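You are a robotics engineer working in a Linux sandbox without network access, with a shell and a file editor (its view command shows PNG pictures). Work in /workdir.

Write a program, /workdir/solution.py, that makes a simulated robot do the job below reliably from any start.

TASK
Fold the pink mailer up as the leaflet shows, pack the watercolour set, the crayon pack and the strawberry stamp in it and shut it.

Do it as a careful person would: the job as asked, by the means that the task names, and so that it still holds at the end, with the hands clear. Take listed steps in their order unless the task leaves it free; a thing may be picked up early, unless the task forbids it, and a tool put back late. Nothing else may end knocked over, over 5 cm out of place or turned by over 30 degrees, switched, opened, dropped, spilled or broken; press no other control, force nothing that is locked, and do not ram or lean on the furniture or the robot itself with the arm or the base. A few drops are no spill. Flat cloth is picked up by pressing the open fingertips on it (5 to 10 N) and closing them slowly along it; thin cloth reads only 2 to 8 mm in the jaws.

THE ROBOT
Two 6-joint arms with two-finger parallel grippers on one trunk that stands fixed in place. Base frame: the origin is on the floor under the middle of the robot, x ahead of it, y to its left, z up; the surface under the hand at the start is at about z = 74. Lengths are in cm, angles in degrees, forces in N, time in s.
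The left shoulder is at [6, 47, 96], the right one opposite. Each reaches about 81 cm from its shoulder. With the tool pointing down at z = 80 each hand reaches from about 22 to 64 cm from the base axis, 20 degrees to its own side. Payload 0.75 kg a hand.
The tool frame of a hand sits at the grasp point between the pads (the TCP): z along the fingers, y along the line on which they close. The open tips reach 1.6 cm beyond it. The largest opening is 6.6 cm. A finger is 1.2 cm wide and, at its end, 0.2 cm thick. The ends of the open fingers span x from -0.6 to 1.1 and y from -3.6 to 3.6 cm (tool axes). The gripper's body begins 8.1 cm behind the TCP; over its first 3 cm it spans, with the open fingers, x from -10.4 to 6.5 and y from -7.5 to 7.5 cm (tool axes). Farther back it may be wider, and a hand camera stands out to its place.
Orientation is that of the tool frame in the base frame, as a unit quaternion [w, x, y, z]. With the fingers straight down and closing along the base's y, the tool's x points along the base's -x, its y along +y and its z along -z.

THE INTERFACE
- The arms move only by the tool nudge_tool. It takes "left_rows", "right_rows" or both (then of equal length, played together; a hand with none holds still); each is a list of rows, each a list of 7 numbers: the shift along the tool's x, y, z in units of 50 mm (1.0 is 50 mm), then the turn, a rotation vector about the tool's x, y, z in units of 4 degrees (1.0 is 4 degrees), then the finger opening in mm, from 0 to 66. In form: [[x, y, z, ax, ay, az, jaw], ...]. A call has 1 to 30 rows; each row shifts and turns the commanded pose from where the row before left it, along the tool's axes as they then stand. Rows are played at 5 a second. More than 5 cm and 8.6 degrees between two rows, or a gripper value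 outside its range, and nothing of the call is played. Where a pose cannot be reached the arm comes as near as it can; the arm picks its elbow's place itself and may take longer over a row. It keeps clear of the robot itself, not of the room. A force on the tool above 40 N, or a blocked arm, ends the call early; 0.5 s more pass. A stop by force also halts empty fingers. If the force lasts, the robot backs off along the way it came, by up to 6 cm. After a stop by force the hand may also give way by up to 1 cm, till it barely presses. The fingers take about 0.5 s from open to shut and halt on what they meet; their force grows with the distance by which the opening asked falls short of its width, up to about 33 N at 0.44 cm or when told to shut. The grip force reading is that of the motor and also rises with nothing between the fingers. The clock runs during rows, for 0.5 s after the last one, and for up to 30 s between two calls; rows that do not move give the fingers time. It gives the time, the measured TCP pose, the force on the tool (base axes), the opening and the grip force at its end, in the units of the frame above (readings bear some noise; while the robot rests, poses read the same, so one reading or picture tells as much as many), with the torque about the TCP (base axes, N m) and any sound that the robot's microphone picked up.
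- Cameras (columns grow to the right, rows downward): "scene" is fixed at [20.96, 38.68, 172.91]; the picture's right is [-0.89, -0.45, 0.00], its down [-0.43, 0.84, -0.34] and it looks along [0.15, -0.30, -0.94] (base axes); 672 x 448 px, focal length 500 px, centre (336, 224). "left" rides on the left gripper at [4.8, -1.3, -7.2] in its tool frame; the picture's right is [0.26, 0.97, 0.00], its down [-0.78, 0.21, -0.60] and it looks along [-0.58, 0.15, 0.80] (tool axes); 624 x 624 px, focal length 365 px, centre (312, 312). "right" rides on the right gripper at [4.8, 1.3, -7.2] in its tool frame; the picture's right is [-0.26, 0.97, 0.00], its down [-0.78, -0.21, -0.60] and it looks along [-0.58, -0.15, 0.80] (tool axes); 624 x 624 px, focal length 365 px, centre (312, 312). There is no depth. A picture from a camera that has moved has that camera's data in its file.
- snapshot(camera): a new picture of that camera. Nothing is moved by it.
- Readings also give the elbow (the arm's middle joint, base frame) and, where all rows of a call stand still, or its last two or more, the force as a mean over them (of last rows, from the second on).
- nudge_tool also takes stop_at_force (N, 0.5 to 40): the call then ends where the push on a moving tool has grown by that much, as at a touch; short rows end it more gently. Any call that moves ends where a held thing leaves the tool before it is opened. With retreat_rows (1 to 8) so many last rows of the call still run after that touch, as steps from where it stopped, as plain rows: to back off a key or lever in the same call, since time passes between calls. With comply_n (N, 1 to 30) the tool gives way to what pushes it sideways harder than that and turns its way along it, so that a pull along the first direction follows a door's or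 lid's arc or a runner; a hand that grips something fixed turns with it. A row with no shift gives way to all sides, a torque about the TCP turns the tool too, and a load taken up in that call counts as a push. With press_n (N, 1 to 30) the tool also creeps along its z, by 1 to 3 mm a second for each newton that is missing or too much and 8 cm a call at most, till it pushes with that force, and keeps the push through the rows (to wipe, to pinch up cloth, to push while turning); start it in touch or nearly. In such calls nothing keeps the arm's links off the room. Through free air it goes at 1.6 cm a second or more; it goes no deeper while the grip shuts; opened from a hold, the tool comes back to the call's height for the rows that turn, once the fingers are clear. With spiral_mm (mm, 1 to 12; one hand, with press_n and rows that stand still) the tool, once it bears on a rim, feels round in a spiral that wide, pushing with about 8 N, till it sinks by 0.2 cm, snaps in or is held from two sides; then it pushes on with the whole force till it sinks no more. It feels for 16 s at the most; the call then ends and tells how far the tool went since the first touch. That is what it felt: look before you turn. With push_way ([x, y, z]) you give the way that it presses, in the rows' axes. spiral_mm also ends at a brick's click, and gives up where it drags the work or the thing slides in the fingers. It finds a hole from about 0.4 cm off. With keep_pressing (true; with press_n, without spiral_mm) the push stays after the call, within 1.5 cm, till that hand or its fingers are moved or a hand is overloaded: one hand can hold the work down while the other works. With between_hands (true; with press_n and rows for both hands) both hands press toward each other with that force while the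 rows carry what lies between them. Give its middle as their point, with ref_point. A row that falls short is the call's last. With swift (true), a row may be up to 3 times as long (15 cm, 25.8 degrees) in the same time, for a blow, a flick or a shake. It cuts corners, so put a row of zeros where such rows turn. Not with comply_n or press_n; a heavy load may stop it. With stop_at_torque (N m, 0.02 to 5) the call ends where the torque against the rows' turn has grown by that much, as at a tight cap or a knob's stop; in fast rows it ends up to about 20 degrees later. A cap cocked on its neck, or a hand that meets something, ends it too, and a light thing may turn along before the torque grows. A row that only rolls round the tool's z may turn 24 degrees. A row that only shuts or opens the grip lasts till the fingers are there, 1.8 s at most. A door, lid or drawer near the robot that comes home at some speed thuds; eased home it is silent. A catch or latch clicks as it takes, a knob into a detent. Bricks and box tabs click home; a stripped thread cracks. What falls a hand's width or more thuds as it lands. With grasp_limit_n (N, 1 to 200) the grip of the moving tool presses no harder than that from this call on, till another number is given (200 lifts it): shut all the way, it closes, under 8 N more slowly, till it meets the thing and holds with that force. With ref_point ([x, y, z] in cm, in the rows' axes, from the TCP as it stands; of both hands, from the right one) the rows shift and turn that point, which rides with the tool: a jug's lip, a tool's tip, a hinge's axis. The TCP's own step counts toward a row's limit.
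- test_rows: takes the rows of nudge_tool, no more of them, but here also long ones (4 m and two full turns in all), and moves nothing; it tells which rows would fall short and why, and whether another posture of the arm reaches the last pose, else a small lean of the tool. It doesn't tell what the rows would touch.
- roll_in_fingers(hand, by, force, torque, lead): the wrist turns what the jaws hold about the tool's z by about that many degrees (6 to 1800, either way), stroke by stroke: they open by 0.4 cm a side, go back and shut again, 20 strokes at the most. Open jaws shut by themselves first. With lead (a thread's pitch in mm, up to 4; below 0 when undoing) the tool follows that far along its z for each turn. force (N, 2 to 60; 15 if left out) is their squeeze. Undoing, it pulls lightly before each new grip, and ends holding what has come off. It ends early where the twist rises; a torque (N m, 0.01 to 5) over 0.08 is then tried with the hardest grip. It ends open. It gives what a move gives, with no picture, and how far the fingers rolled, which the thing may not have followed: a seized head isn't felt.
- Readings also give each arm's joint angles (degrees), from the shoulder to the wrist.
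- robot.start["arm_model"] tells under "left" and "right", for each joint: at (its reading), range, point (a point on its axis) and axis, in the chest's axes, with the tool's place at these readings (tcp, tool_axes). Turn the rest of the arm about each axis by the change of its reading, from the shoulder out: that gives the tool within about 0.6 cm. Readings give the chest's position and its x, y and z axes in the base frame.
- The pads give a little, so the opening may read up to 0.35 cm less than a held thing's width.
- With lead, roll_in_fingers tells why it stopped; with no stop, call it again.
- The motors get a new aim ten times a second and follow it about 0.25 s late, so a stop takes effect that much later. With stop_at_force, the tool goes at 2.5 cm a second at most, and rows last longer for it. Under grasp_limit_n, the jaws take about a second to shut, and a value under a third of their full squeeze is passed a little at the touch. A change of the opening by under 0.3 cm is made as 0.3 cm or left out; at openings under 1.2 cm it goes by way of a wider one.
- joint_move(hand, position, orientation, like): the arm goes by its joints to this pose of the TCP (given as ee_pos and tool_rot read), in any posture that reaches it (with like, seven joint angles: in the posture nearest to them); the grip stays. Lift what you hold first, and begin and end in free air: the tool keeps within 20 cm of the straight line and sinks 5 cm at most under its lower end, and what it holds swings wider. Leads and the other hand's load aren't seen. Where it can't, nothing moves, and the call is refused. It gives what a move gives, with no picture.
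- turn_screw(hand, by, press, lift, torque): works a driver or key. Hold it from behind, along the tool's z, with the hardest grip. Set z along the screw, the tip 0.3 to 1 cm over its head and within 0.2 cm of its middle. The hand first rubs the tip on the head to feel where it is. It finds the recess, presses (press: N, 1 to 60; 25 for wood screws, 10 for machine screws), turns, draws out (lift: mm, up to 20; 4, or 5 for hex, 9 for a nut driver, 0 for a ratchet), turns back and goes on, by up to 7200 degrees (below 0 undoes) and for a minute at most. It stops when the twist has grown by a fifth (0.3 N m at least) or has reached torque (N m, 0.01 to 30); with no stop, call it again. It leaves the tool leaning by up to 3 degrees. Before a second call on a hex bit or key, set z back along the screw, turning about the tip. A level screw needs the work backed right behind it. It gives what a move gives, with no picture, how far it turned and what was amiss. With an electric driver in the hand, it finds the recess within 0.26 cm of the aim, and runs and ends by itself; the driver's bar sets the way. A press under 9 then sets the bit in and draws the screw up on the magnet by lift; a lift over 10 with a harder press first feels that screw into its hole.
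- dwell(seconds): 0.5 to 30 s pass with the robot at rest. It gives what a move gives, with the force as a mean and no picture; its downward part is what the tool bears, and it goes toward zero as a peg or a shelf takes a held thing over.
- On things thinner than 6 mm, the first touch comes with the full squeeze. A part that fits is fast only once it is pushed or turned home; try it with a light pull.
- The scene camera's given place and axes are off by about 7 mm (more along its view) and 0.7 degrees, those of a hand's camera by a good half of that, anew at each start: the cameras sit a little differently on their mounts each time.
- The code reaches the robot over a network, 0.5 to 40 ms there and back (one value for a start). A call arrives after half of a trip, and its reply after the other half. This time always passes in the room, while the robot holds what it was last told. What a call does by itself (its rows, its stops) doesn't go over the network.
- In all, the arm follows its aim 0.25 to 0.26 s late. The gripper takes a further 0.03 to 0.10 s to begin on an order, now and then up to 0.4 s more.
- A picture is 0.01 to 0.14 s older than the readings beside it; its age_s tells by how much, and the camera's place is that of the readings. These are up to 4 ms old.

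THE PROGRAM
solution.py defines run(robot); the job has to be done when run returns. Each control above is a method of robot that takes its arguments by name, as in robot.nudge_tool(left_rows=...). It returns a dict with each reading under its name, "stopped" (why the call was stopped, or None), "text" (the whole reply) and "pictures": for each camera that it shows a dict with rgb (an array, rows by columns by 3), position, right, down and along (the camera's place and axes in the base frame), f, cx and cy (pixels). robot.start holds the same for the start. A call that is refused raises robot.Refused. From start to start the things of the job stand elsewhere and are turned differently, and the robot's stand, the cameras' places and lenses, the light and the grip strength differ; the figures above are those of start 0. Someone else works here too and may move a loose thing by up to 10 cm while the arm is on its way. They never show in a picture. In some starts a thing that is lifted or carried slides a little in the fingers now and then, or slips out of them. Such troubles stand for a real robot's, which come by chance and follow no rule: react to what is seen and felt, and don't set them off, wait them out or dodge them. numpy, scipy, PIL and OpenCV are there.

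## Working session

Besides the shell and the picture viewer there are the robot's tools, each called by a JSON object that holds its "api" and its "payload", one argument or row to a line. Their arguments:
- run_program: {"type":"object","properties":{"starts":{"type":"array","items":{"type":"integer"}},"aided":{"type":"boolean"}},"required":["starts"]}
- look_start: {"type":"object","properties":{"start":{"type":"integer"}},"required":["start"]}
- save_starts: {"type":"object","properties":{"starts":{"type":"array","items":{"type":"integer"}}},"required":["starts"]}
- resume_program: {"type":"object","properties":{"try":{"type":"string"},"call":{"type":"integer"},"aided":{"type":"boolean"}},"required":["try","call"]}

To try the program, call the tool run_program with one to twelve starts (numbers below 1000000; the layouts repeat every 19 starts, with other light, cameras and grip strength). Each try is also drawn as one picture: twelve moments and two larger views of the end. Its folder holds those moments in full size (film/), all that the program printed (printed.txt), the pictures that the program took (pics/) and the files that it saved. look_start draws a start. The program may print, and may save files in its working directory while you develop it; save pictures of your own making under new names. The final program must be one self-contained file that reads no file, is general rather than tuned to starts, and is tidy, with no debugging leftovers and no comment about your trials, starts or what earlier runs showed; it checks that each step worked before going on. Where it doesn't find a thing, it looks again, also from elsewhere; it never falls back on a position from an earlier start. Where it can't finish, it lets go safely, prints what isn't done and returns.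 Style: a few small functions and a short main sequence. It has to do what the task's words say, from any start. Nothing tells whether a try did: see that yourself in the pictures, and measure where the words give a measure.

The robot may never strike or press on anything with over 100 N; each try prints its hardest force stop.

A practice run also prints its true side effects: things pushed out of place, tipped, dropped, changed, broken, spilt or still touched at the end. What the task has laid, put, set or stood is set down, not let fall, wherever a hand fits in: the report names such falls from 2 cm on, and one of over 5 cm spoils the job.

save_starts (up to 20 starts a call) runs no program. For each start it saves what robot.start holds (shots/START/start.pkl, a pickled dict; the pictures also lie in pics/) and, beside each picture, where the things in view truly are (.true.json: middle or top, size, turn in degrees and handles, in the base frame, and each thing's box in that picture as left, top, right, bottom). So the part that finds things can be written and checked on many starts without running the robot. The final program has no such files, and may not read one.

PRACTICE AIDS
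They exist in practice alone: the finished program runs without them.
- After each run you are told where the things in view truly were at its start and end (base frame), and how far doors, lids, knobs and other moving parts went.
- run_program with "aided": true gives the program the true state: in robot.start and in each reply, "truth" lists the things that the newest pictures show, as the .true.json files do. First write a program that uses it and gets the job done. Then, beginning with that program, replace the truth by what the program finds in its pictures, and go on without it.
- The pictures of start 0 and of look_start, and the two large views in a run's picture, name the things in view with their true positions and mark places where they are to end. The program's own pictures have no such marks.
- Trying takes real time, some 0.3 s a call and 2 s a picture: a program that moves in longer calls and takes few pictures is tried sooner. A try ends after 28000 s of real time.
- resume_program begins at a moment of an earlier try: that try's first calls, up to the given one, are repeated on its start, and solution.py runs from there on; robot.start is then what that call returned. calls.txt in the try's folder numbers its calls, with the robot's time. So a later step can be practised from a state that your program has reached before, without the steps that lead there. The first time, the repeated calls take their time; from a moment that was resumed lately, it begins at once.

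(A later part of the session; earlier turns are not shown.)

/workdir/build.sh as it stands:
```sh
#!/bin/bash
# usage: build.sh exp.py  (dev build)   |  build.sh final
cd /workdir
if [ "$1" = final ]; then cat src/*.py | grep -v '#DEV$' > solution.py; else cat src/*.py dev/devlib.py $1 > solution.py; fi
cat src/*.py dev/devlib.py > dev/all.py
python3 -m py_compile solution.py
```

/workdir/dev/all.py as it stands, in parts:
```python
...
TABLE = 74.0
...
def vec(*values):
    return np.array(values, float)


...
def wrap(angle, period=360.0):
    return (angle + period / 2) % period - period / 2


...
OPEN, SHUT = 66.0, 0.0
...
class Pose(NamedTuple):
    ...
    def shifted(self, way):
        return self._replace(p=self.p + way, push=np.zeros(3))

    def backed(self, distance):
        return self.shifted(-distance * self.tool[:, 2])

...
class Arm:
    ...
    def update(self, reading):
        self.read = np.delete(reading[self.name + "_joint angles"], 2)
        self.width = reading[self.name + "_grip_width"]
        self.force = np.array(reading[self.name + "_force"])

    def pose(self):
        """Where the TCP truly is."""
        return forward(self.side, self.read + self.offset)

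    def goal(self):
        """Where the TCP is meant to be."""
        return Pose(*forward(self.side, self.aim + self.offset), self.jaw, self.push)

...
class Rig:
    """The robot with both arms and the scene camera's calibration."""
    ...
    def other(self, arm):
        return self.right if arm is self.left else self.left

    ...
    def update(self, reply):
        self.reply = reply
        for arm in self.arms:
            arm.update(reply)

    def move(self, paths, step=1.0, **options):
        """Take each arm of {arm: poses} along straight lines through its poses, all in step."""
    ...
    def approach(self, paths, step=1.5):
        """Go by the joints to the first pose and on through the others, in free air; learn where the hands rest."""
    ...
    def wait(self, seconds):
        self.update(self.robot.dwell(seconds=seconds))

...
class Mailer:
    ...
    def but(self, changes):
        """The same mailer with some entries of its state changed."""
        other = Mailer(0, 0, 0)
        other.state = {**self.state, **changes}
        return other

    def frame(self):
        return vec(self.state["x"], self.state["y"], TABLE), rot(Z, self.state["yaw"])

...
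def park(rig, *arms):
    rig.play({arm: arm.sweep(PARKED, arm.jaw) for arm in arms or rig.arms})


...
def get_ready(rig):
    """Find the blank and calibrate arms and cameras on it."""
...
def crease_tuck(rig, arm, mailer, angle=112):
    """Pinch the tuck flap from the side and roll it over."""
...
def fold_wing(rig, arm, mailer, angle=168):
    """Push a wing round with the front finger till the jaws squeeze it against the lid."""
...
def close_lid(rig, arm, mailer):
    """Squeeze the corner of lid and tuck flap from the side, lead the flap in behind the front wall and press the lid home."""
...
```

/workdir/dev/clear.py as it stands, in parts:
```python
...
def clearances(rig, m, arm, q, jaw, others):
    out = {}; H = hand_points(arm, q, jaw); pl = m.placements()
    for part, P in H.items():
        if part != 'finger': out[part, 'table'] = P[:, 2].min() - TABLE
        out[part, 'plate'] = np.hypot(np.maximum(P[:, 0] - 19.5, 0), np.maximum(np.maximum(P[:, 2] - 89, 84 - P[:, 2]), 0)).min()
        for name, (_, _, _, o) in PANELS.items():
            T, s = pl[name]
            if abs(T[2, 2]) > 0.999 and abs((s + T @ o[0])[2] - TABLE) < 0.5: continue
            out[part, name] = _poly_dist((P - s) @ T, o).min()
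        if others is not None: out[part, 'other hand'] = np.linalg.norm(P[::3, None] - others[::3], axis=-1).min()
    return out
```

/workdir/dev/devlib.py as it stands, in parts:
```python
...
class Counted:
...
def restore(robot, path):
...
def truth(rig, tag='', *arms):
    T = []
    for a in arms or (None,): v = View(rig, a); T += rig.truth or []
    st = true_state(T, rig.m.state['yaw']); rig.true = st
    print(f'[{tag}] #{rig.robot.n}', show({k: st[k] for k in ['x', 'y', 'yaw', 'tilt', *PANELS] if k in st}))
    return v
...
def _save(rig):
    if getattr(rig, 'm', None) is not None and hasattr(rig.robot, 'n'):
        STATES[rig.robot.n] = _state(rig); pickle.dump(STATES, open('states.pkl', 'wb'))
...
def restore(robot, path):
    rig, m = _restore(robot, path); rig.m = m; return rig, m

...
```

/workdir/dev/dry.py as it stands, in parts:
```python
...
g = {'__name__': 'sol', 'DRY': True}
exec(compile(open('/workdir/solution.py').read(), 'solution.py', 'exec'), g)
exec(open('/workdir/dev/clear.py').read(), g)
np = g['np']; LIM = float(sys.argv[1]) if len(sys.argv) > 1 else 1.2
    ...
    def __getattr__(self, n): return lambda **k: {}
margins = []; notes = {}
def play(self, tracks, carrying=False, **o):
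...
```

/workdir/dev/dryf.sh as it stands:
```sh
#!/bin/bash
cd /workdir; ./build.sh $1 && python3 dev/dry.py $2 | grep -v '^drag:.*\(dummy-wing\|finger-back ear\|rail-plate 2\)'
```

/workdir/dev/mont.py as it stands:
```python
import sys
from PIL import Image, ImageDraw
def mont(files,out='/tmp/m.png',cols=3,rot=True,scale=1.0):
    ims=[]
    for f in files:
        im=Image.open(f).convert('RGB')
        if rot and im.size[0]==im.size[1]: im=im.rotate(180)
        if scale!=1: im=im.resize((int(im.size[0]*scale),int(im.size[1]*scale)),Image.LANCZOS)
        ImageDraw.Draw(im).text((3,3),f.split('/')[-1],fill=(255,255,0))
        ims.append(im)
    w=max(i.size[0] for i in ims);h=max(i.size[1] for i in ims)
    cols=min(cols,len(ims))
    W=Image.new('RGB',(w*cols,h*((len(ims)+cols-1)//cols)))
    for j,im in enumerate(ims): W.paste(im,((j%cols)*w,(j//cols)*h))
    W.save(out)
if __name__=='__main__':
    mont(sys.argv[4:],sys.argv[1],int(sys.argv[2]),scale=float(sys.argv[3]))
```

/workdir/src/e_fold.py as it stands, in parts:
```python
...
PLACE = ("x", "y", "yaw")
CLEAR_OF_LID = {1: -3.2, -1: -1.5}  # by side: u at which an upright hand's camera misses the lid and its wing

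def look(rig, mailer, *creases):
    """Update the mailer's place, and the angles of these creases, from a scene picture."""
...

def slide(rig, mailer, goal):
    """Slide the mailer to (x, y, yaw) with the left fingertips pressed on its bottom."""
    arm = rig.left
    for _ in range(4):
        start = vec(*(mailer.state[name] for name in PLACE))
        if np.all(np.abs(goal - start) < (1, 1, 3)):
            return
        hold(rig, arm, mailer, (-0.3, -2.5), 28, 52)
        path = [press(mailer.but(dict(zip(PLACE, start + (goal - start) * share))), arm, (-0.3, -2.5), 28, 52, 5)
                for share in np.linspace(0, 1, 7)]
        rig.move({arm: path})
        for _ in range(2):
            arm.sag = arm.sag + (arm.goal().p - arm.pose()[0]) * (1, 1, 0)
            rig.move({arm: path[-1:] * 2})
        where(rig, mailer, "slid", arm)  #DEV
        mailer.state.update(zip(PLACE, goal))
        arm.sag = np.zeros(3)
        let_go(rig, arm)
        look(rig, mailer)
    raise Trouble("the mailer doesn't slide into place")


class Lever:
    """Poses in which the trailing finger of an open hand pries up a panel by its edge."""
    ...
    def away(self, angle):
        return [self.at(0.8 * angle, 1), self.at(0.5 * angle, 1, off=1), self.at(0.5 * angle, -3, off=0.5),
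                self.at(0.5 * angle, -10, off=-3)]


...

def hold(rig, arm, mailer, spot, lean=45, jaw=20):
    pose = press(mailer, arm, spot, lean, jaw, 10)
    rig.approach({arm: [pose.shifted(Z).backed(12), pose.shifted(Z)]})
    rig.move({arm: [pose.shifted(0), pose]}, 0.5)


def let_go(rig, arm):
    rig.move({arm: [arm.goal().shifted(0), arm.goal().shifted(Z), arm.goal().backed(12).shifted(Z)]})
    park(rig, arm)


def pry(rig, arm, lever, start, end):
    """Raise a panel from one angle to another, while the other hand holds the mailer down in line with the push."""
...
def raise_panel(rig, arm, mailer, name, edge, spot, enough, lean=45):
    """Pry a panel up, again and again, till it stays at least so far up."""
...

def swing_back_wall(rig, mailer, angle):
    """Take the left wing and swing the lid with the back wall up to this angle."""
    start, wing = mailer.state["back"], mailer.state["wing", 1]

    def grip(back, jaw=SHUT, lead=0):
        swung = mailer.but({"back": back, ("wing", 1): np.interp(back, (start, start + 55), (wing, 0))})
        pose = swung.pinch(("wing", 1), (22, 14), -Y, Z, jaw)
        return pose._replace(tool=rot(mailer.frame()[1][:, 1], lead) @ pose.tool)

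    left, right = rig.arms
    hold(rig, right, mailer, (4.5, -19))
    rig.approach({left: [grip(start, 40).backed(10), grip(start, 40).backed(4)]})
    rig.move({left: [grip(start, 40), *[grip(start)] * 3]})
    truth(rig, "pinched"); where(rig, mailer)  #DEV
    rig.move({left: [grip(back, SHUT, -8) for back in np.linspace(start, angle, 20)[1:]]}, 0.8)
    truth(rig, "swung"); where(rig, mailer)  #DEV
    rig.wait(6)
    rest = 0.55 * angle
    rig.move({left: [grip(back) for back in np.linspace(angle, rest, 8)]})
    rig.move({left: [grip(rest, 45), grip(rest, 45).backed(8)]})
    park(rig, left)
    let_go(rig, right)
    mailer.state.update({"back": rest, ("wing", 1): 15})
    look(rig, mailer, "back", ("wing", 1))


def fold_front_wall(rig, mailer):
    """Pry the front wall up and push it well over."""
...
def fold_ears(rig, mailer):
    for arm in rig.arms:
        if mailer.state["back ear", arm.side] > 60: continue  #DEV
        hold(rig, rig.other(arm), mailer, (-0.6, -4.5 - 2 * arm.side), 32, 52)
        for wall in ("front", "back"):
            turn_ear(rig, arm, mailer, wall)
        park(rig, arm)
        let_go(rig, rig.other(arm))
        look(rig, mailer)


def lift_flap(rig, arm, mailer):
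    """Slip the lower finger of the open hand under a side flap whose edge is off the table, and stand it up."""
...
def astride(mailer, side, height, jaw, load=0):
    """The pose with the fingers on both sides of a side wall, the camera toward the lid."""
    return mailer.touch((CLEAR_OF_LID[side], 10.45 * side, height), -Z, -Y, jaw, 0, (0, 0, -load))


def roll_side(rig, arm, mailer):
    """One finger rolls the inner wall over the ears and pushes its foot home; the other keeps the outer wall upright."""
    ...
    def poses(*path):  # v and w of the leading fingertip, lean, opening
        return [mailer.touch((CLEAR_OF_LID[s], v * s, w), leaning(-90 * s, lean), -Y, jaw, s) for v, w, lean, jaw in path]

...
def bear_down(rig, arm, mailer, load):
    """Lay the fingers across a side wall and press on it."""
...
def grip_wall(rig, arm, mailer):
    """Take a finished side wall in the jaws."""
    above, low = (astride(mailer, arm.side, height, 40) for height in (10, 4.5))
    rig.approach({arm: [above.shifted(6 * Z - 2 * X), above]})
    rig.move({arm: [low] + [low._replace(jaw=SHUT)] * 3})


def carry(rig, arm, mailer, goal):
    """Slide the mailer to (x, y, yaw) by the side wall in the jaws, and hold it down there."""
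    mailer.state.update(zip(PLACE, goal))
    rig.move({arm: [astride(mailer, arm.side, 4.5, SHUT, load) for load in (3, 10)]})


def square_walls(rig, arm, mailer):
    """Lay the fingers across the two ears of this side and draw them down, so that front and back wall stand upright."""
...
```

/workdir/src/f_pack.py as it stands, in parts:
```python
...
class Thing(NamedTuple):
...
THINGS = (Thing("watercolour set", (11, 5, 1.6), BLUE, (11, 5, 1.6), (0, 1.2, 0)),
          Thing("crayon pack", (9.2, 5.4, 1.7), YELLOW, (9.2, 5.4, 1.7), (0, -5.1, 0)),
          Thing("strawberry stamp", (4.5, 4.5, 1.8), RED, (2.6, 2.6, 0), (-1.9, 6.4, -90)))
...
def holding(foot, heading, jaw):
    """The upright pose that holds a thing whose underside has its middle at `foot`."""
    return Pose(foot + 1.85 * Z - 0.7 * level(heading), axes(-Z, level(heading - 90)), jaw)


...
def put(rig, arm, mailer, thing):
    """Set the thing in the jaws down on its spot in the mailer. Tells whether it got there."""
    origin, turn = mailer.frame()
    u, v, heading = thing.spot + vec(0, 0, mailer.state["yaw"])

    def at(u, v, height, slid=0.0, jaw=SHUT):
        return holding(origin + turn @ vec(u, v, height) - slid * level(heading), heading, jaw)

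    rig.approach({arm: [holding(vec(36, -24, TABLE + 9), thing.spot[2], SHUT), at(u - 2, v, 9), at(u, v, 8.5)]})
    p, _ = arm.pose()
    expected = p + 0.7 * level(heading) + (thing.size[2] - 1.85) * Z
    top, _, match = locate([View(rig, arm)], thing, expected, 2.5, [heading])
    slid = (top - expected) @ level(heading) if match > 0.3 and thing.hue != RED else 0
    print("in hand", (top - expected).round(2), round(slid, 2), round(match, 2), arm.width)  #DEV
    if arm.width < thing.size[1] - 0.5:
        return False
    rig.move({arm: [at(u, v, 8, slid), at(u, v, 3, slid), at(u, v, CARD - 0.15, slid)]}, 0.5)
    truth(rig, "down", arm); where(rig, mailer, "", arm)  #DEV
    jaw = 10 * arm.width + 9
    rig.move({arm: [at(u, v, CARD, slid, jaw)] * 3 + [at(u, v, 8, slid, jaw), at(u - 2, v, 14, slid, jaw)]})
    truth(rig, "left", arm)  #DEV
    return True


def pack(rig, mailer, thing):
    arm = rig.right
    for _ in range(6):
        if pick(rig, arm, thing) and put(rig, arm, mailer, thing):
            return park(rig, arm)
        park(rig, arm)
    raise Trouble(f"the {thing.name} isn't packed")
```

```bash
cd /workdir; python3 - <<'E'
s=open('/workdir/src/f_pack.py').read()
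s=s.replace("    rig.approach({arm: [holding(vec(36, -24, TABLE + 9), thing.spot[2], SHUT), at(u - 2, v, 9), at(u, v, 8.5)]})",
"    beside = holding(vec(36, -24, TABLE + 9), thing.spot[2], SHUT)\n    rig.approach({arm: [beside, at(u - 2, v, 9), at(u, v, 8.5)]})")
s=s.replace("""    if arm.width < thing.size[1] - 0.5:
        return False
""","""    if arm.width < thing.size[1] - 0.5:
        rig.move({arm: [at(u - 2, v, 9), beside]}, 1.5)
        return False
""")
s=s.replace("""[at(u, v, 8, slid, jaw), at(u - 2, v, 14, slid, jaw)]})
    truth(rig, "left", arm)  #DEV
""","""[at(u, v, 8, slid, jaw), at(u - 2, v, 9, slid, OPEN)]})
    truth(rig, "left", arm)  #DEV
    rig.move({arm: [beside]}, 1.5)
""")
open('/workdir/src/f_pack.py','w').write(s)
s=open('/workdir/dev/clear.py').read()
s=s.replace("P[:, 0] - 19.5","P[:, 0] - 17.8").replace("P[:, 2] - 89, 84 - P[:, 2]","P[:, 2] - 86.5, 80 - P[:, 2]")
open('/workdir/dev/clear.py','w').write(s)
s=open('/workdir/src/e_fold.py').read()
s=s.replace('''    def grip(back, jaw=SHUT, lead=0):
        swung = mailer.but({"back": back, ("wing", 1): np.interp(back, (start, start + 55), (wing, 0))})
''','''    def grip(back, jaw=SHUT, lead=0, bend=0):
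        swung = mailer.but({"back": back, ("wing", 1): bend + np.interp(back, (start, start + 55), (wing, 0))})
''')
s=s.replace('''    rig.move({left: [grip(rest, 45), grip(rest, 45).backed(8)]})
''','''    if flatten:
        rig.move({left: [grip(rest, bend=-14), grip(rest, bend=-28)]})
        rig.wait(2)
    rig.move({left: [grip(rest), grip(rest, 45), grip(rest, 45).backed(8)]})
''')
s=s.replace('def swing_back_wall(rig, mailer, angle):','def swing_back_wall(rig, mailer, angle, flatten=False):')
s=s.replace('''mailer.state.update({"back": rest, ("wing", 1): 15})''','''mailer.state.update({"back": rest, ("wing", 1): 1 if flatten else 15})''')
s=s.replace('''        if mailer.state["back ear", arm.side] > 60: continue  #DEV\n''','')
s=s.replace('CLEAR_OF_LID = {1: -3.2, -1: -1.5}  # by side: u at which an upright hand\'s camera misses the lid and its wing','CLEAR_OF_LID = -1.5  # u at which an upright hand\'s camera misses the lid')
s=s.replace('CLEAR_OF_LID[side]','CLEAR_OF_LID').replace('CLEAR_OF_LID[s]','CLEAR_OF_LID')
s+='''

def raise_flap(rig, arm, mailer):
    """Kink a side flap by its edge, get under it and stand it up."""
    lever = Lever(mailer, ("inner", arm.side), (-1, 24.87 * arm.side), 0, arm.side)
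    pry(rig, arm, lever, 0, 55)
    rig.wait(2)
    rig.move({arm: lever.away(55)})
    truth(rig, "pried", None)  #DEV
    lift_flap(rig, arm, mailer)
    truth(rig, "stands", None)  #DEV


def lock_side(rig, arm, mailer):
    roll_side(rig, arm, mailer)
    bear_down(rig, arm, mailer, 16)
    let_go(rig, arm)
    mailer.state.update(front=90, back=90)
    mailer.state.update({(name, arm.side): 90 for name in ("outer", "top", "inner", "front ear", "back ear")})


def release_wall(rig, arm):
    loose = arm.goal().shifted(0)._replace(jaw=40)
    rig.move({arm: [loose] * 3 + [loose.shifted(7 * Z), loose.shifted(10 * Z + 6 * arm.side * Y - 3 * X)]})
    park(rig, arm)


def move_box(rig, mailer, goal):
    grip_wall(rig, rig.right, mailer)
    carry(rig, rig.right, mailer, goal)
    release_wall(rig, rig.right)
    look(rig, mailer)
'''
open('/workdir/src/e_fold.py','w').write(s)
E
cat > src/h_main.py <<'E'


# ---------------------------------------------------------------- the job

def start_back_wall(rig, mailer):
    slide(rig, mailer, (28.5, 12.5, -6))
    raise_panel(rig, rig.left, mailer, ("wing", 1), (20.5, 15.53), (20.5, -5), 38)
    swing_back_wall(rig, mailer, 105)


def stand_walls(rig, mailer):
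    slide(rig, mailer, (41, 12.5, 0))
    look(rig, mailer, "back")
    fold_front_wall(rig, mailer)
    swing_back_wall(rig, mailer, 148, flatten=True)


def fold_right_side(rig, mailer):
    left, right = rig.arms
    slide(rig, mailer, (35, 12, 0))
    hold(rig, left, mailer, (0, 14))
    raise_flap(rig, right, mailer)
    let_go(rig, left)
    square_walls(rig, left, mailer)
    lock_side(rig, right, mailer)
    let_go(rig, left)
    look(rig, mailer)


def fold_left_side(rig, mailer):
    left, right = rig.arms
    grip_wall(rig, right, mailer)
    carry(rig, right, mailer, (41, 0.5, 12))
    look(rig, mailer)
    raise_flap(rig, left, mailer)
    lock_side(rig, left, mailer)
    carry(rig, right, mailer, (32, 0, 25))
    release_wall(rig, right)
    look(rig, mailer)


def pack_things(rig, mailer):
    for thing in THINGS:
        pack(rig, mailer, thing)


def fold_lid_flaps(rig, mailer):
    move_box(rig, mailer, (39, 0, 0))
    for arm in rig.arms:
        bear_down(rig, rig.other(arm), mailer, 10)
        if arm is rig.right:
            crease_tuck(rig, arm, mailer)
        fold_wing(rig, arm, mailer)
        park(rig, arm)
        let_go(rig, rig.other(arm))
        look(rig, mailer)


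def shut(rig, mailer):
    close_lid(rig, rig.right, mailer)
    park(rig, rig.right)
    look(rig, mailer)


STEPS = start_back_wall, stand_walls, fold_ears, fold_right_side, fold_left_side, pack_things, fold_lid_flaps, shut
E
cat >> dev/devlib.py <<'E'
def items(rig, m):
    o, T = m.frame()
    for t in rig.truth or []:
        if t['name'] in [x.name for x in THINGS]: print('   ', t['name'], (T.T @ (t['centre'] - o)).round(1), wrap(t['yaw'] - m.state['yaw'], 180).round(), t['tilt'])
def steps(rig, m, first=0, last=99):
    for i, step in list(enumerate(STEPS))[first:last]:
        print('==', i, step.__name__, 'from call', rig.robot.n); _save(rig); step(rig, m)
    items(rig, m)
E
cat > dev/e32.py <<'E'
def run(robot):
    if 'DRY' in globals():
        rig, m = restore(robot, '/workdir/runs/017_start5/ck_ready.pkl')
    else:
        rig = Rig(Counted(robot)); m = rig.m = get_ready(rig)
    steps(rig, m)
_T = {'w': (52.5, -29.1, -86), 'c': (43.7, -30, -81), 's': (59, -28.2, -79)}
class _V:
    def __init__(s, *a): pass
def _find(rig, th): x, y, h = _T[th.name[0]]; return vec(x, y, 76.5), h
DRY_STUBS = dict(View=_V, find=_find, inspect=lambda v, th, top: _find(None, th), locate=lambda v, th, g, *a: (g, 0, 1), items=lambda *a: None)
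DRY_LOOK = {('wing', 1): [15, 45, 15, 1], 'front': [15, 40, 80]}
E
dev/dryf.sh dev/e32.py
```

```text
dry ok; least margin (3, 'fold_right_side:1231/square_walls:935', 'left', 6, array([  12.,   37.,  130.,   96.,   71., -168.]))
start_back_wall:1215/swing_back_wall:799 l finger-wing L 0.3
stand_walls:1219/slide:698 l rail-lid 0.0; finger-back 0.0; cam-back 0.0; finger-lid 0.1; cam-lid 0.0; cam-wing L 0.1; dummy-lid 0.0; wrist-lid 0.1; wrist-wing L 1.0
stand_walls:1219/slide:701 l rail-lid 0.0; cam-back 0.1; cam-lid 0.0; cam-wing L 0.2; dummy-lid 0.0; wrist-lid 0.1; wrist-wing L 1.0; finger-back 0.0
raise_panel:777/hold:753 r rail-back ear R 0.9
raise_panel:778/pry:766 r rail-back ear R 0.9
raise_panel:782/let_go:757 r rail-back ear R 0.9
stand_walls:1222/swing_back_wall:799 l finger-wing L 0.3
stand_walls:1222/swing_back_wall:801 l finger-wing L 0.4; rail-table 0.5
stand_walls:1222/swing_back_wall:805 l rail-table 0.5; dummy-table 0.6
fold_ears:861/hold:752 r rail-wing R 1.1
fold_ears:861/hold:753 r rail-wing R 1.0
fold_ears:863/turn_ear:851 l finger-front ear L 0.0; rail-wing L 0.0; cam-wing L 0.3; finger-back ear L 0.4
fold_ears:863/turn_ear:854 l rail-wing L 0.0; finger-front ear L 0.0
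fold_ears:863/turn_ear:850 l cam-wing L 0.4
fold_ears:865/let_go:757 r rail-wing R 1.0
fold_ears:861/hold:752 SWEEP l tip-wing L 2.4; rail-tuck 1.2; rail-lid 2.4; rail-wing L 2.3
fold_ears:861/hold:752 l rail-lid 1.0
fold_ears:861/hold:753 l rail-lid 0.9; rail-front 1.1; rail-back 1.2
fold_ears:863/turn_ear:851 r finger-front ear R 0.0; rail-wing R 0.0; cam-other hand 1.4; cam-wing R 0.3; finger-back ear R 0.4
fold_ears:863/turn_ear:854 r rail-wing R 0.0; cam-other hand 1.4; finger-front ear R 0.0
fold_ears:863/turn_ear:850 r cam-wing R 0.4
fold_ears:865/let_go:757 l rail-front 1.1; rail-back 1.2; rail-lid 0.9
fold_ears:865/let_go:758 SWEEP l rail-lid 2.4; rail-tuck 1.2; rail-wing L 2.3; tip-wing L 2.4
slide:695/hold:752 SWEEP l tip-wing L 2.1; finger-wing L 2.7; rail-tuck 0.7; rail-lid 2.3; rail-wing L 2.4
slide:695/hold:752 l rail-lid 0.8
slide:695/hold:753 l rail-lid 0.7
fold_right_side:1227/slide:698 l rail-lid 0.7; finger-front 0.0; cam-front 0.0
fold_right_side:1227/slide:701 l cam-front 0.2
slide:705/let_go:757 l rail-lid 0.7
slide:705/let_go:758 SWEEP l rail-lid 1.9; rail-tuck 0.0; rail-wing L 2.1; finger-tuck 0.9; finger-lid 0.9; finger-wing L 1.0; tip-lid 0.4; tip-tuck 0.9; dummy-tuck 1.6; tip-wing L 0.1
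lock_side:951/roll_side:897 r finger-front ear R 0.0
lock_side:951/roll_side:901 r finger-front ear R 0.2
lock_side:951/roll_side:903 r finger-front ear R 0.2
fold_left_side:1239/grip_wall:919 SWEEP r tip-wing R 2.3; rail-tuck 2.3; cam-tuck 2.3
lock_side:951/roll_side:897 l finger-front ear L 0.0
lock_side:951/roll_side:901 l finger-front ear L 0.0
lock_side:951/roll_side:903 l finger-front ear L 0.1
lock_side:952/bear_down:912 SWEEP l cam-wing L 2.2
fold_left_side:1244/carry:926 r rail-lid 0.1; rail-wing R 0.3; cam-lid 0.0; cam-wing R 0.1; wrist-lid 0.8; wrist-wing R 0.0
pack:1135/put:1114 r cam-lid 0.8; cam-tuck 0.8; rail-lid 1.1; rail-tuck 1.1; rail-wing L 1.1
pack:1135/put:1123 r cam-lid 0.8; cam-tuck 0.8; dummy-plate 2.5; rail-lid 1.1; rail-tuck 1.1; rail-wing L 1.1; rail-plate 1.7
pack:1135/put:1126 r cam-lid 0.8; dummy-plate 2.5; cam-tuck 0.8; rail-plate 1.7; rail-lid 1.0; rail-wing L 1.1; finger-front 0.2; rail-tuck 1.1
pack:1135/put:1114 SWEEP r dummy-wing R 2.6
move_box:965/grip_wall:919 SWEEP r cam-tuck 2.6
fold_lid_flaps:1260/fold_wing:1170 l cam-wing L 0.0; rail-wing L 0.3; dummy-wing L 0.4
fold_lid_flaps:1260/fold_wing:1173 l rail-wing L 0.3; cam-wing L 0.1; dummy-wing L 0.4
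fold_lid_flaps:1259/crease_tuck:1152 r rail-wing R 1.2
fold_lid_flaps:1259/crease_tuck:1155 r rail-wing R 1.2
fold_lid_flaps:1260/fold_wing:1170 r cam-wing R 0.1; rail-wing R 0.2; dummy-wing R 0.3
fold_lid_flaps:1260/fold_wing:1173 r rail-wing R 0.2; cam-wing R 0.0; dummy-wing R 0.3
shut:1267/close_lid:1195 r finger-lid 0.1; finger-wing R 0.1
shut:1267/close_lid:1197 r finger-lid 0.1; finger-wing R 0.1
```

```bash
cd /workdir; python3 - <<'E'
s=open('/workdir/src/e_fold.py').read()
s=s.replace('''    rig.approach({arm: [pose.shifted(Z).backed(12), pose.shifted(Z)]})
''','''    rig.approach({arm: [*way_out(arm, pose)[::-1], pose.shifted(Z)]})
''')
s=s.replace('''def hold(rig''','''def way_out(arm, pose):
    """Poses that lead the hand up and out to its own side, in front of the lid."""
    back = pose.backed(12).shifted(Z)
    return [back, back.shifted(vec(-3, 9 * arm.side, 3))]


def hold(rig''')
s=s.replace('''    rig.move({arm: [arm.goal().shifted(0), arm.goal().shifted(Z), arm.goal().backed(12).shifted(Z)]})
''','''    rig.move({arm: [arm.goal().shifted(0), arm.goal().shifted(Z), *way_out(arm, arm.goal())]}, 1.5)
''')
s=s.replace('def slide(rig, mailer, goal):','def slide(rig, mailer, goal, spot=(-0.3, -2.5)):').replace('hold(rig, arm, mailer, (-0.3, -2.5), 28, 52)','hold(rig, arm, mailer, spot, 28, 52)').replace('arm, (-0.3, -2.5), 28, 52, 5)','arm, spot, 28, 52, 5)')
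open('/workdir/src/e_fold.py','w').write(s)
s=open('/workdir/src/h_main.py').read()
s=s.replace("slide(rig, mailer, (28.5, 12.5, -6))","slide(rig, mailer, (28.5, 12.5, -6), (3.5, 0))")
open('/workdir/src/h_main.py','w').write(s)
s=open('/workdir/dev/dry.py').read()
s=s.replace("margins = []; notes = {}","margins = g['MARGINS'] = []; notes = g['NOTES'] = {}")
open('/workdir/dev/dry.py','w').write(s)
E
cat > dev/e33.py <<'E'
def run(robot):
    for B in [(x, y, w) for x in (34, 36, 38) for y in (12,) for w in (-10, -5, 0, 5)]:
        rig, m = at(robot, '045_start5', 199)
        for a in rig.arms: a.offset = np.zeros(6)
        left, right = rig.arms
        m.state.update(zip(PLACE, B)); MARGINS.clear()
        try:
            hold(rig, left, m, (0, 14)); raise_flap(rig, right, m); let_go(rig, left); square_walls(rig, left, m); lock_side(rig, right, m); let_go(rig, left)
        except Trouble as e: print(e, file=sys.stderr)
        best = {}
        for d, tag, a, j, q in MARGINS: best[a[0], j] = min(best.get((a[0], j), (99,)), (d, tag.split('/')[-1].split(':')[0]))
        print(B, sorted((v[0], k, v[1]) for k, v in best.items())[:4], file=sys.stderr)
E
dev/dryf.sh dev/e33.py 0
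```

```text
dry ok; least margin (2, 'lock_side:957/roll_side:903', 'right', 2, array([  58.,   65.,   40.,   -0.,   75., -127.]))(34, 12, -10) [(10, ('r', 2), 'roll_side'), (10, ('r', 4), 'bear_down'), (11, ('l', 6), 'let_go'), (11, ('r', 3), 'let_go')]
(34, 12, -5) [(7, ('l', 6), 'let_go'), (10, ('r', 2), 'roll_side'), (15, ('r', 3), 'let_go'), (18, ('r', 5), 'lift_flap')]
(34, 12, 0) [(3, ('l', 6), 'let_go'), (9, ('r', 2), 'roll_side'), (16, ('r', 6), 'roll_side'), (20, ('r', 3), 'let_go')]
the left hand can't reach [33.1 22.  81.8]
(34, 12, 5) [(3, ('l', 6), 'square_walls'), (17, ('l', 3), 'hold'), (29, ('r', 2), 'pry'), (30, ('r', 5), 'lift_flap')]
(36, 12, -10) [(8, ('r', 2), 'roll_side'), (14, ('l', 6), 'let_go'), (14, ('r', 3), 'let_go'), (14, ('r', 5), 'lift_flap')]
(36, 12, -5) [(7, ('r', 2), 'roll_side'), (10, ('l', 6), 'let_go'), (18, ('r', 3), 'let_go'), (20, ('r', 5), 'lift_flap')]
(36, 12, 0) [(6, ('l', 6), 'let_go'), (7, ('r', 2), 'roll_side'), (15, ('r', 6), 'roll_side'), (24, ('r', 3), 'let_go')]
(36, 12, 5) [(2, ('l', 6), 'let_go'), (6, ('r', 2), 'roll_side'), (8, ('r', 6), 'roll_side'), (21, ('l', 3), 'hold')]
(38, 12, -10) [(5, ('r', 2), 'roll_side'), (15, ('r', 5), 'lift_flap'), (17, ('r', 3), 'let_go'), (18, ('l', 6), 'let_go')]
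(38, 12, -5) [(4, ('r', 2), 'roll_side'), (14, ('l', 6), 'let_go'), (21, ('r', 5), 'lift_flap'), (22, ('r', 3), 'let_go')]
(38, 12, 0) [(4, ('r', 2), 'roll_side'), (9, ('l', 6), 'let_go'), (14, ('r', 6), 'roll_side'), (28, ('r', 3), 'let_go')]
(38, 12, 5) [(2, ('r', 2), 'roll_side'), (5, ('l', 6), 'let_go'), (8, ('r', 6), 'roll_side'), (25, ('l', 3), 'hold')]
```

```bash
cd /workdir; sed -i 's/slide(rig, mailer, (35, 12, 0))/slide(rig, mailer, (35, 11.5, -6))/' src/h_main.py; dev/dryf.sh dev/e32.py | grep 'SWEEP\|dry\|plate\|rror'
```

```text
dry ok; least margin (5, 'lock_side:957/roll_side:902', 'left', 6, array([  30.,   11.,  129.,   30.,   31., -166.]))
fold_left_side:1245/grip_wall:925 SWEEP r tip-wing R 1.6; rail-tuck 1.8; cam-tuck 2.1
lock_side:958/bear_down:918 SWEEP l cam-wing L 2.2
pack:1141/put:1129 r cam-lid 0.8; cam-tuck 0.8; dummy-plate 2.5; rail-lid 1.1; rail-tuck 1.1; rail-wing L 1.1; rail-plate 1.7
pack:1141/put:1132 r cam-lid 0.8; dummy-plate 2.5; cam-tuck 0.8; rail-plate 1.7; rail-lid 1.0; rail-wing L 1.1; finger-front 0.2; rail-tuck 1.1
pack:1141/put:1120 SWEEP r dummy-wing R 2.6
move_box:971/grip_wall:925 SWEEP r cam-tuck 2.6
```

```bash
cd /workdir; cat > dev/e33.py <<'E'
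def run(robot):
    for B in [(x, y, w) for x in (39, 41, 43) for y in (0.5,) for w in (12, 16, 20, 24)]:
        rig, m = at(robot, '060_start5', 267)
        for a in rig.arms: a.offset = np.zeros(6)
        left, right = rig.arms
        m.state.update(zip(PLACE, B)); m.state['wing', 1] = 0; MARGINS.clear(); NOTES.clear()
        try:
            grip_wall(rig, right, m); raise_flap(rig, left, m); lock_side(rig, left, m)
        except Trouble as e: print(e, file=sys.stderr)
        best = {}
        for d, tag, a, j, q in MARGINS: best[a[0], j] = min(best.get((a[0], j), (99,)), (d, tag.split('/')[-1].split(':')[0]))
        print(B, sorted((v[0], k, v[1]) for k, v in best.items())[:4], sorted((round(float(c), 1), k[0], t[0].split('/')[-1]) for t, d in NOTES.items() for k, c in d.items() if k[1] == 'plate')[:1], file=sys.stderr)
    NOTES.clear()
E
dev/dryf.sh dev/e33.py 2
```

```text
dry ok; least margin (2, 'lock_side:958/bear_down:919', 'left', 4, array([  44.,   30.,  125.,  148.,   38., -165.]))(39, 0.5, 12) [(7, ('l', 6), 'roll_side'), (8, ('l', 3), 'let_go'), (18, ('l', 5), 'roll_side'), (25, ('l', 2), 'roll_side')] []
(39, 0.5, 16) [(4, ('l', 3), 'let_go'), (8, ('l', 6), 'bear_down'), (15, ('l', 5), 'roll_side'), (22, ('r', 6), 'grip_wall')] [(2.9, 'dummy', 'roll_side:902')]
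the left hand can't reach [26.8 27.6 91.5]
(39, 0.5, 20) [(3, ('l', 3), 'lift_flap'), (3, ('l', 4), 'bear_down'), (11, ('l', 6), 'bear_down'), (13, ('l', 5), 'roll_side')] [(1.3, 'cam', 'lift_flap:881')]
the left hand can't reach [26.4 27.  89. ]
(39, 0.5, 24) [(13, ('r', 6), 'grip_wall'), (16, ('l', 5), 'pry'), (32, ('r', 5), 'grip_wall'), (38, ('r', 2), 'grip_wall')] [(3.5, 'cam', 'pry:770')]
(41, 0.5, 12) [(7, ('l', 6), 'roll_side'), (12, ('l', 3), 'let_go'), (20, ('l', 5), 'roll_side'), (23, ('l', 2), 'roll_side')] []
(41, 0.5, 16) [(8, ('l', 3), 'let_go'), (12, ('l', 6), 'bear_down'), (17, ('l', 5), 'roll_side'), (21, ('r', 6), 'grip_wall')] []
(41, 0.5, 20) [(3, ('l', 3), 'let_go'), (7, ('l', 6), 'bear_down'), (9, ('l', 4), 'bear_down'), (15, ('l', 5), 'roll_side')] [(2.9, 'dummy', 'roll_side:902')]
the left hand can't reach [34.7  8.4 83. ]
(41, 0.5, 24) [(2, ('l', 3), 'lift_flap'), (7, ('l', 4), 'lift_flap'), (12, ('l', 5), 'roll_side'), (12, ('r', 6), 'grip_wall')] [(1.1, 'cam', 'lift_flap:881')]
(43, 0.5, 12) [(6, ('l', 6), 'roll_side'), (16, ('l', 3), 'let_go'), (21, ('l', 2), 'roll_side'), (22, ('r', 2), 'grip_wall')] []
(43, 0.5, 16) [(12, ('l', 3), 'let_go'), (13, ('l', 6), 'roll_side'), (19, ('r', 6), 'grip_wall'), (20, ('l', 5), 'roll_side')] []
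(43, 0.5, 20) [(7, ('l', 3), 'let_go'), (11, ('l', 6), 'bear_down'), (15, ('r', 6), 'grip_wall'), (17, ('l', 5), 'roll_side')] []
(43, 0.5, 24) [(2, ('l', 4), 'bear_down'), (3, ('l', 3), 'let_go'), (10, ('l', 6), 'let_go'), (10, ('r', 6), 'grip_wall')] [(3.1, 'cam', 'lift_flap:881')]
```

```bash
cd /workdir; sed -i 's/(41, 0.5, 12)/(42, 0.5, 15)/' src/h_main.py; python3 - <<'E'
s=open('/workdir/dev/devlib.py').read()
s+='''
_print = print
def print(*a, **k):
    if 'file' in k or 'DRY' in globals(): return _print(*a, **k)
    with open('log.txt', 'a') as f: _print(*a, **k, file=f)
'''
open('/workdir/dev/devlib.py','w').write(s)
E
cat > last.sh <<'E'
#!/bin/bash
# usage: last.sh [try-number] [lines]
d=$(ls -d /workdir/runs/${1}*/ | tail -1); echo $d; cat $d/log.txt | grep -v '^  aligned' | tail -n ${2:-400} | cut -c1-${3:-230}; tail -3 $d/printed.txt
E
dev/dryf.sh dev/e32.py | grep 'dry\|rror'
```

```text
dry ok; least margin (6, 'raise_panel:783/hold:759', 'right', 2, array([ 42.,  61.,  58.,  56.,  35., -77.]))
```

{"api": "run_program", "payload": {
  "starts": [18,13],
  "aided": true
}}

```text
start 18: the program crashed; ended at 98 s after 46 calls; force stops 0; side effects: none; picture: runs/072_start18/film.png
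truly, at the start (base frame, cm): pink mailer middle [37.6, 9.4, 74.1], turned -54.0 degrees; watercolour set middle [42.2, -26.1, 75.7], turned -67.0 degrees; pink mailer inside top [37.9, 9.7, 74.3], turned -54.0 degrees; crayon pack middle [34.2, -29.8, 75.7], turned -62.0 degrees; strawberry stamp middle [50.2, -22.4, 75.8], turned -60.0 degrees; prize board middle [42.2, -26.1, 74.4], turned -65.0 degrees; pink mailer right front ear middle [37.7, -7.3, 74.1], turned to -0.0 degrees (shut 90.0, open 0.0); pink mailer right inner wall middle [50.5, -8.0, 74.1], turned to 0.0 degrees (shut 90.0, open 0.0); pink mailer right wall top middle [48.3, -5.0, 74.1], turned to 0.0 degrees (shut 90.0, open 0.0); pink mailer right outer wall middle [46.1, -2.0, 74.1], turned to 0.0 degrees (shut 90.0, open 0.0); pink mailer front wall middle [29.6, 3.5, 74.1], turned to 0.0 degrees (shut 90.0, open 0.0); pink mailer left front ear middle [21.6, 14.4, 74.1], turned to -0.0 degrees (shut 90.0, open 0.0); pink mailer left outer wall middle [29.1, 20.9, 74.1], turned to 0.0 degrees (shut 90.0, open 0.0); pink mailer left wall top middle [26.9, 23.9, 74.1], turned to 0.0 degrees (shut 90.0, open 0.0); pink mailer back wall middle [45.7, 15.4, 74.1], turned to -0.0 degrees (shut 90.0, open 0.0); pink mailer left inner wall middle [24.7, 26.9, 74.1], turned to 0.0 degrees (shut 90.0, open 0.0)
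truly, at the end (base frame, cm): pink mailer middle [30.5, 11.5, 74.2], turned -57.0 degrees; watercolour set middle [42.2, -26.1, 75.7], turned -67.0 degrees; pink mailer inside top [30.8, 11.7, 74.3], turned -57.0 degrees; crayon pack middle [34.2, -29.8, 75.7], turned -62.0 degrees; strawberry stamp middle [50.2, -22.4, 75.8], turned -60.0 degrees; pink mailer left back ear middle [31.5, 28.2, 74.2], turned to 0.0 degrees (shut 90.0, open 0.0); pink mailer left outer wall middle [22.8, 23.5, 74.2], turned to 0.0 degrees (shut 90.0, open 0.0); pink mailer left wall top middle [20.7, 26.6, 74.2], turned to 0.0 degrees (shut 90.0, open 0.0); pink mailer left inner wall middle [18.7, 29.7, 74.2], turned to 0.0 degrees (shut 90.0, open 0.0); pink mailer left lid wing middle [40.7, 32.6, 74.2], turned to 0.0 degrees (shut 90.0, open 0.0); pink mailer left front ear middle [14.8, 17.4, 74.2], turned to -0.0 degrees (shut 90.0, open 0.0); pink mailer back wall middle [38.9, 16.9, 74.2], turned to -0.0 degrees (shut 90.0, open 0.0); pink mailer lid middle [47.2, 22.3, 74.2], turned to -0.0 degrees (shut 90.0, open 0.0); pink mailer front wall middle [22.0, 6.0, 74.2], turned to 0.1 degrees (shut 90.0, open 0.0); pink mailer tuck flap middle [55.3, 27.4, 74.1], turned to 0.0 degrees (shut 90.0, open 0.0); pink mailer right back ear middle [46.1, 5.5, 74.2], turned to 0.0 degrees (shut 90.0, open 0.0)
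truly, parts that move: pink mailer right front ear turns from 90 (shut) to 0 (open) degrees: -0 at the start, -0 to -0 on the way, 0 at the end; pink mailer right inner wall turns from 90 (shut) to 0 (open) degrees: 0 at the start, 0 to 0 on the way, 0 at the end; pink mailer right wall top turns from 90 (shut) to 0 (open) degrees: 0 at the start, 0 to 0 on the way, 0 at the end; pink mailer right outer wall turns from 90 (shut) to 0 (open) degrees: 0 at the start, 0 to 0 on the way, 0 at the end; pink mailer front wall turns from 90 (shut) to 0 (open) degrees: 0 at the start, 0 to 0.1 on the way, 0.1 at the end; pink mailer left front ear turns from 90 (shut) to 0 (open) degrees: -0 at the start, -0 to -0 on the way, -0 at the end; pink mailer left outer wall turns from 90 (shut) to 0 (open) degrees: 0 at the start, 0 to 0 on the way, 0 at the end; pink mailer left wall top turns from 90 (shut) to 0 (open) degrees: 0 at the start, 0 to 0 on the way, 0 at the end
Traceback (most recent call last):
  File "solution.py", line 1413, in run
    steps(rig, m)
    ~~~~~^^^^^^^^
  File "solution.py", line 1401, in steps
    print('==', i, step.__name__, 'from call', rig.robot.n); _save(rig); step(rig, m)
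                                                                         ~~~~^^^^^^^^
  File "solution.py", line 1219, in start_back_wall
    slide(rig, mailer, (28.5, 12.5, -6), (3.5, 0))
    ~~~~~^^^^^^^^^^^^^^^^^^^^^^^^^^^^^^^^^^^^^^^^^
  File "solution.py", line 695, in slide
    hold(rig, arm, mailer, spot, 28, 52)
    ~~~~^^^^^^^^^^^^^^^^^^^^^^^^^^^^^^^^
  File "solution.py", line 758, in hold
    rig.approach({arm: [*way_out(arm, pose)[::-1], pose.shifted(Z)]})
    ~~~~~~~~~~~~^^^^^^^^^^^^^^^^^^^^^^^^^^^^^^^^^^^^^^^^^^^^^^^^^^^^^
  File "solution.py", line 275, in approach
    self.move({arm: poses[1:] for arm, poses in paths.items()}, step)
    ~~~~~~~~~^^^^^^^^^^^^^^^^^^^^^^^^^^^^^^^^^^^^^^^^^^^^^^^^^^^^^^^^
  File "solution.py", line 263, in move
    tracks[arm] += [(arm.reach(p, tool), jaw, push) for p, tool, jaw, push in between]
                     ~~~~~~~~~^^^^^^^^^
  File "solution.py", line 210, in reach
    raise Trouble(f"the {self.name} hand can't reach {np.round(p, 1)}")
<run_path>.Trouble: the left hand can't reach [31.9 15.4 80.6]

start 13: the program crashed; ended at 167 s after 72 calls; force stops 0; side effects: none; picture: runs/072_start13/film.png
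truly, at the start (base frame, cm): pink mailer middle [28.5, 3.7, 74.1], turned -68.0 degrees; watercolour set middle [32.0, -33.8, 75.7], turned -101.0 degrees; pink mailer inside top [28.8, 3.8, 74.3], turned -68.0 degrees; crayon pack middle [23.3, -32.4, 75.7], turned -96.0 degrees; strawberry stamp middle [40.7, -35.2, 75.8], turned -94.0 degrees; pink mailer back wall middle [37.8, 7.5, 74.1], turned to -0.0 degrees (shut 90.0, open 0.0); pink mailer right back ear middle [42.8, -5.1, 74.1], turned to 0.0 degrees (shut 90.0, open 0.0); pink mailer right outer wall middle [33.9, -9.5, 74.1], turned to 0.0 degrees (shut 90.0, open 0.0); pink mailer right wall top middle [35.3, -13.0, 74.1], turned to 0.0 degrees (shut 90.0, open 0.0); pink mailer front wall middle [19.2, -0.1, 74.1], turned to 0.0 degrees (shut 90.0, open 0.0); pink mailer right inner wall middle [36.7, -16.4, 74.1], turned to 0.0 degrees (shut 90.0, open 0.0); pink mailer right front ear middle [24.4, -12.6, 74.1], turned to -0.0 degrees (shut 90.0, open 0.0); pink mailer lid middle [46.9, 11.2, 74.1], turned to 0.0 degrees (shut 90.0, open 0.0); pink mailer right lid wing middle [51.7, -0.1, 74.1], turned to 0.0 degrees (shut 90.0, open 0.0); prize board middle [32.0, -33.8, 74.4], turned -99.0 degrees; pink mailer left back ear middle [32.5, 19.9, 74.1], turned to 0.0 degrees (shut 90.0, open 0.0)
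truly, at the end (base frame, cm): pink mailer middle [28.3, 11.2, 74.1], turned -75.0 degrees; watercolour set middle [32.0, -33.8, 75.7], turned -101.0 degrees; pink mailer inside top [28.7, 11.3, 74.3], turned -75.0 degrees; crayon pack middle [23.3, -32.4, 75.7], turned -96.0 degrees; strawberry stamp middle [40.7, -35.2, 75.8], turned -94.0 degrees; pink mailer left lid wing middle [44.6, 28.1, 74.2], turned to 0.0 degrees (shut 90.0, open 0.0); prize board middle [32.0, -33.8, 74.4], turned -99.0 degrees; pink mailer left back ear middle [34.5, 26.8, 74.2], turned to 0.1 degrees (shut 90.0, open 0.0); pink mailer tuck flap middle [56.8, 18.7, 74.2], turned to 0.0 degrees (shut 90.0, open 0.0); pink mailer lid middle [47.6, 16.3, 74.2], turned to 0.0 degrees (shut 90.0, open 0.0); pink mailer left inner wall middle [22.8, 32.2, 74.2], turned to -0.0 degrees (shut 90.0, open 0.0); pink mailer left wall top middle [23.7, 28.6, 74.2], turned to -0.0 degrees (shut 90.0, open 0.0); pink mailer left outer wall middle [24.7, 25.0, 74.2], turned to 0.0 degrees (shut 90.0, open 0.0); pink mailer back wall middle [38.0, 13.8, 74.1], turned to -0.0 degrees (shut 90.0, open 0.0)
truly, parts that move: pink mailer back wall turns from 90 (shut) to 0 (open) degrees: -0 at the start, -0 to -0 on the way, -0 at the end; pink mailer right back ear turns from 90 (shut) to 0 (open) degrees: 0 at the start, 0 to 0 on the way, 0 at the end; pink mailer right outer wall turns from 90 (shut) to 0 (open) degrees: 0 at the start, 0 to 0.1 on the way, 0.1 at the end; pink mailer right wall top turns from 90 (shut) to 0 (open) degrees: 0 at the start, 0 to 0 on the way, 0 at the end; pink mailer front wall turns from 90 (shut) to 0 (open) degrees: 0 at the start, 0 to 0.1 on the way, 0.1 at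 the end; pink mailer right inner wall turns from 90 (shut) to 0 (open) degrees: 0 at the start, 0 to 0 on the way, 0 at the end; pink mailer right front ear turns from 90 (shut) to 0 (open) degrees: -0 at the start, -0 to -0 on the way, 0 at the end; pink mailer lid turns from 90 (shut) to 0 (open) degrees: 0 at the start, 0 to 0 on the way, 0 at the end
Traceback (most recent call last):
  File "solution.py", line 1413, in run
    steps(rig, m)
    ~~~~~^^^^^^^^
  File "solution.py", line 1401, in steps
    print('==', i, step.__name__, 'from call', rig.robot.n); _save(rig); step(rig, m)
                                                                         ~~~~^^^^^^^^
  File "solution.py", line 1219, in start_back_wall
    slide(rig, mailer, (28.5, 12.5, -6), (3.5, 0))
    ~~~~~^^^^^^^^^^^^^^^^^^^^^^^^^^^^^^^^^^^^^^^^^
  File "solution.py", line 707, in slide
    raise Trouble("the mailer doesn't slide into place")
<run_path>.Trouble: the mailer doesn't slide into place
```

```bash
cd /workdir; for s in 18 13; do cat runs/072_start$s/log.txt | cut -c1-200; done
```

```text
  aligned left [-0.  0.  0.] 0.8 None
  aligned right [-0.  0.  0.] 1.5 None
calib 2488 0.1 0.93 tips [ 0.6  0.6  1.6 -0.2 -0.8 -0.9  0.2 -0.8] [np.float64(37.33), np.float64(9.42), np.float64(36.5)]
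 scene [-0.17 -0.36 -0.63 -0.35  0.47  0.03] 
 (array([ 1.13,  0.55, -0.47, -2.74,  0.69,  3.2 ]), array([-0.26,  0.09,  0.1 ,  0.03, -0.38, -0.16])) (array([ 0.72,  0.36, -0.23, -1.9 ,  0.44,  0.2 ]), array([-0.37, -0.32, -0.11, -0.14, -0.1 ,  0
== 0 start_back_wall from call 36
  (slid) l miss [-0.3 -0.  -0.1] 1deg F [-6.  6.  5.] w 5.21
MOVED (32732.0, {'x': np.float64(29.60528696387564), 'y': np.float64(11.945701910333488), 'yaw': np.int64(30)}) [28.5, 12.5, -6]
[look] #45 x=30.2 y=11.4 yaw=33 n=244 e=0.04 | true x=30.5 y=11.5 yaw=33
  aligned left [ 0. -0. -0.] 0.8 None
  aligned right [ 0.  -0.1  0.1] 1.5 None
calib 1976 0.94 0.79 tips [-1.3 -0.2  0.7 -0.5  1.6 -0.2  1.   0.7] [np.float64(28.67), np.float64(3.45), np.float64(21.63)]
 scene [ 0.47  0.66 -1.04  0.07 -0.53 -0.76] 
 (array([ 0.28,  0.39, -0.67,  0.81, -1.14, -4.24]), array([ 0.37,  0.12,  0.53, -0.1 ,  0.08, -0.1 ])) (array([ 0.07,  0.8 , -0.49, -2.02,  1.17,  2.18]), array([-0.49, -0.21,  0.5 , -0.11, -0.1 ,  0
== 0 start_back_wall from call 36
  (slid) l miss [ 0.1 -0.1 -0. ] 1deg F [-5.  6.  6.] w 5.2
MOVED (20145.0, {'x': np.float64(28.68216252750096), 'y': np.float64(8.259738405816488), 'yaw': np.int64(18)}) [28.5, 12.5, -6]
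[look] #45 x=28.7 y=8.5 yaw=16 n=221 e=0.05 | true x=28.4 y=8.7 yaw=16
  (slid) l miss [ 0.   0.  -0.1] 0deg F [  4. -10.   5.] w 5.2
MOVED (19670.0, {'x': np.float64(28.799627384462042), 'y': np.float64(10.711259769180797), 'yaw': np.int64(12)}) [28.5, 12.5, -6]
[look] #54 x=28.7 y=10.2 yaw=15 n=216 e=0.05 | true x=28.5 y=10.5 yaw=15
  (slid) l miss [-0.  -0.1 -0.1] 0deg F [-1. -2. 12.] w 5.18
MOVED (19698.0, {'x': np.float64(28.600671160428593), 'y': np.float64(10.848080771162936), 'yaw': np.int64(12)}) [28.5, 12.5, -6]
[look] #63 x=28.7 y=10.5 yaw=14 n=221 e=0.06 | true x=28.4 y=10.7 yaw=15
  (slid) l miss [ 0.  0. -0.] 0deg F [ 11. -10.   5.] w 5.18
MOVED (19723.0, {'x': np.float64(28.540745683536183), 'y': np.float64(11.205828817326777), 'yaw': np.int64(12)}) [28.5, 12.5, -6]
[look] #72 x=28.6 y=11.0 yaw=14 n=216 e=0.05 | true x=28.3 y=11.2 yaw=15
```

```bash
cd /workdir; python3 dev/mont.py /tmp/m.png 5 0.5 $(ls runs/072_start13/pics/*.png | head -18 | tail -15)
```

```text
(no output)
```

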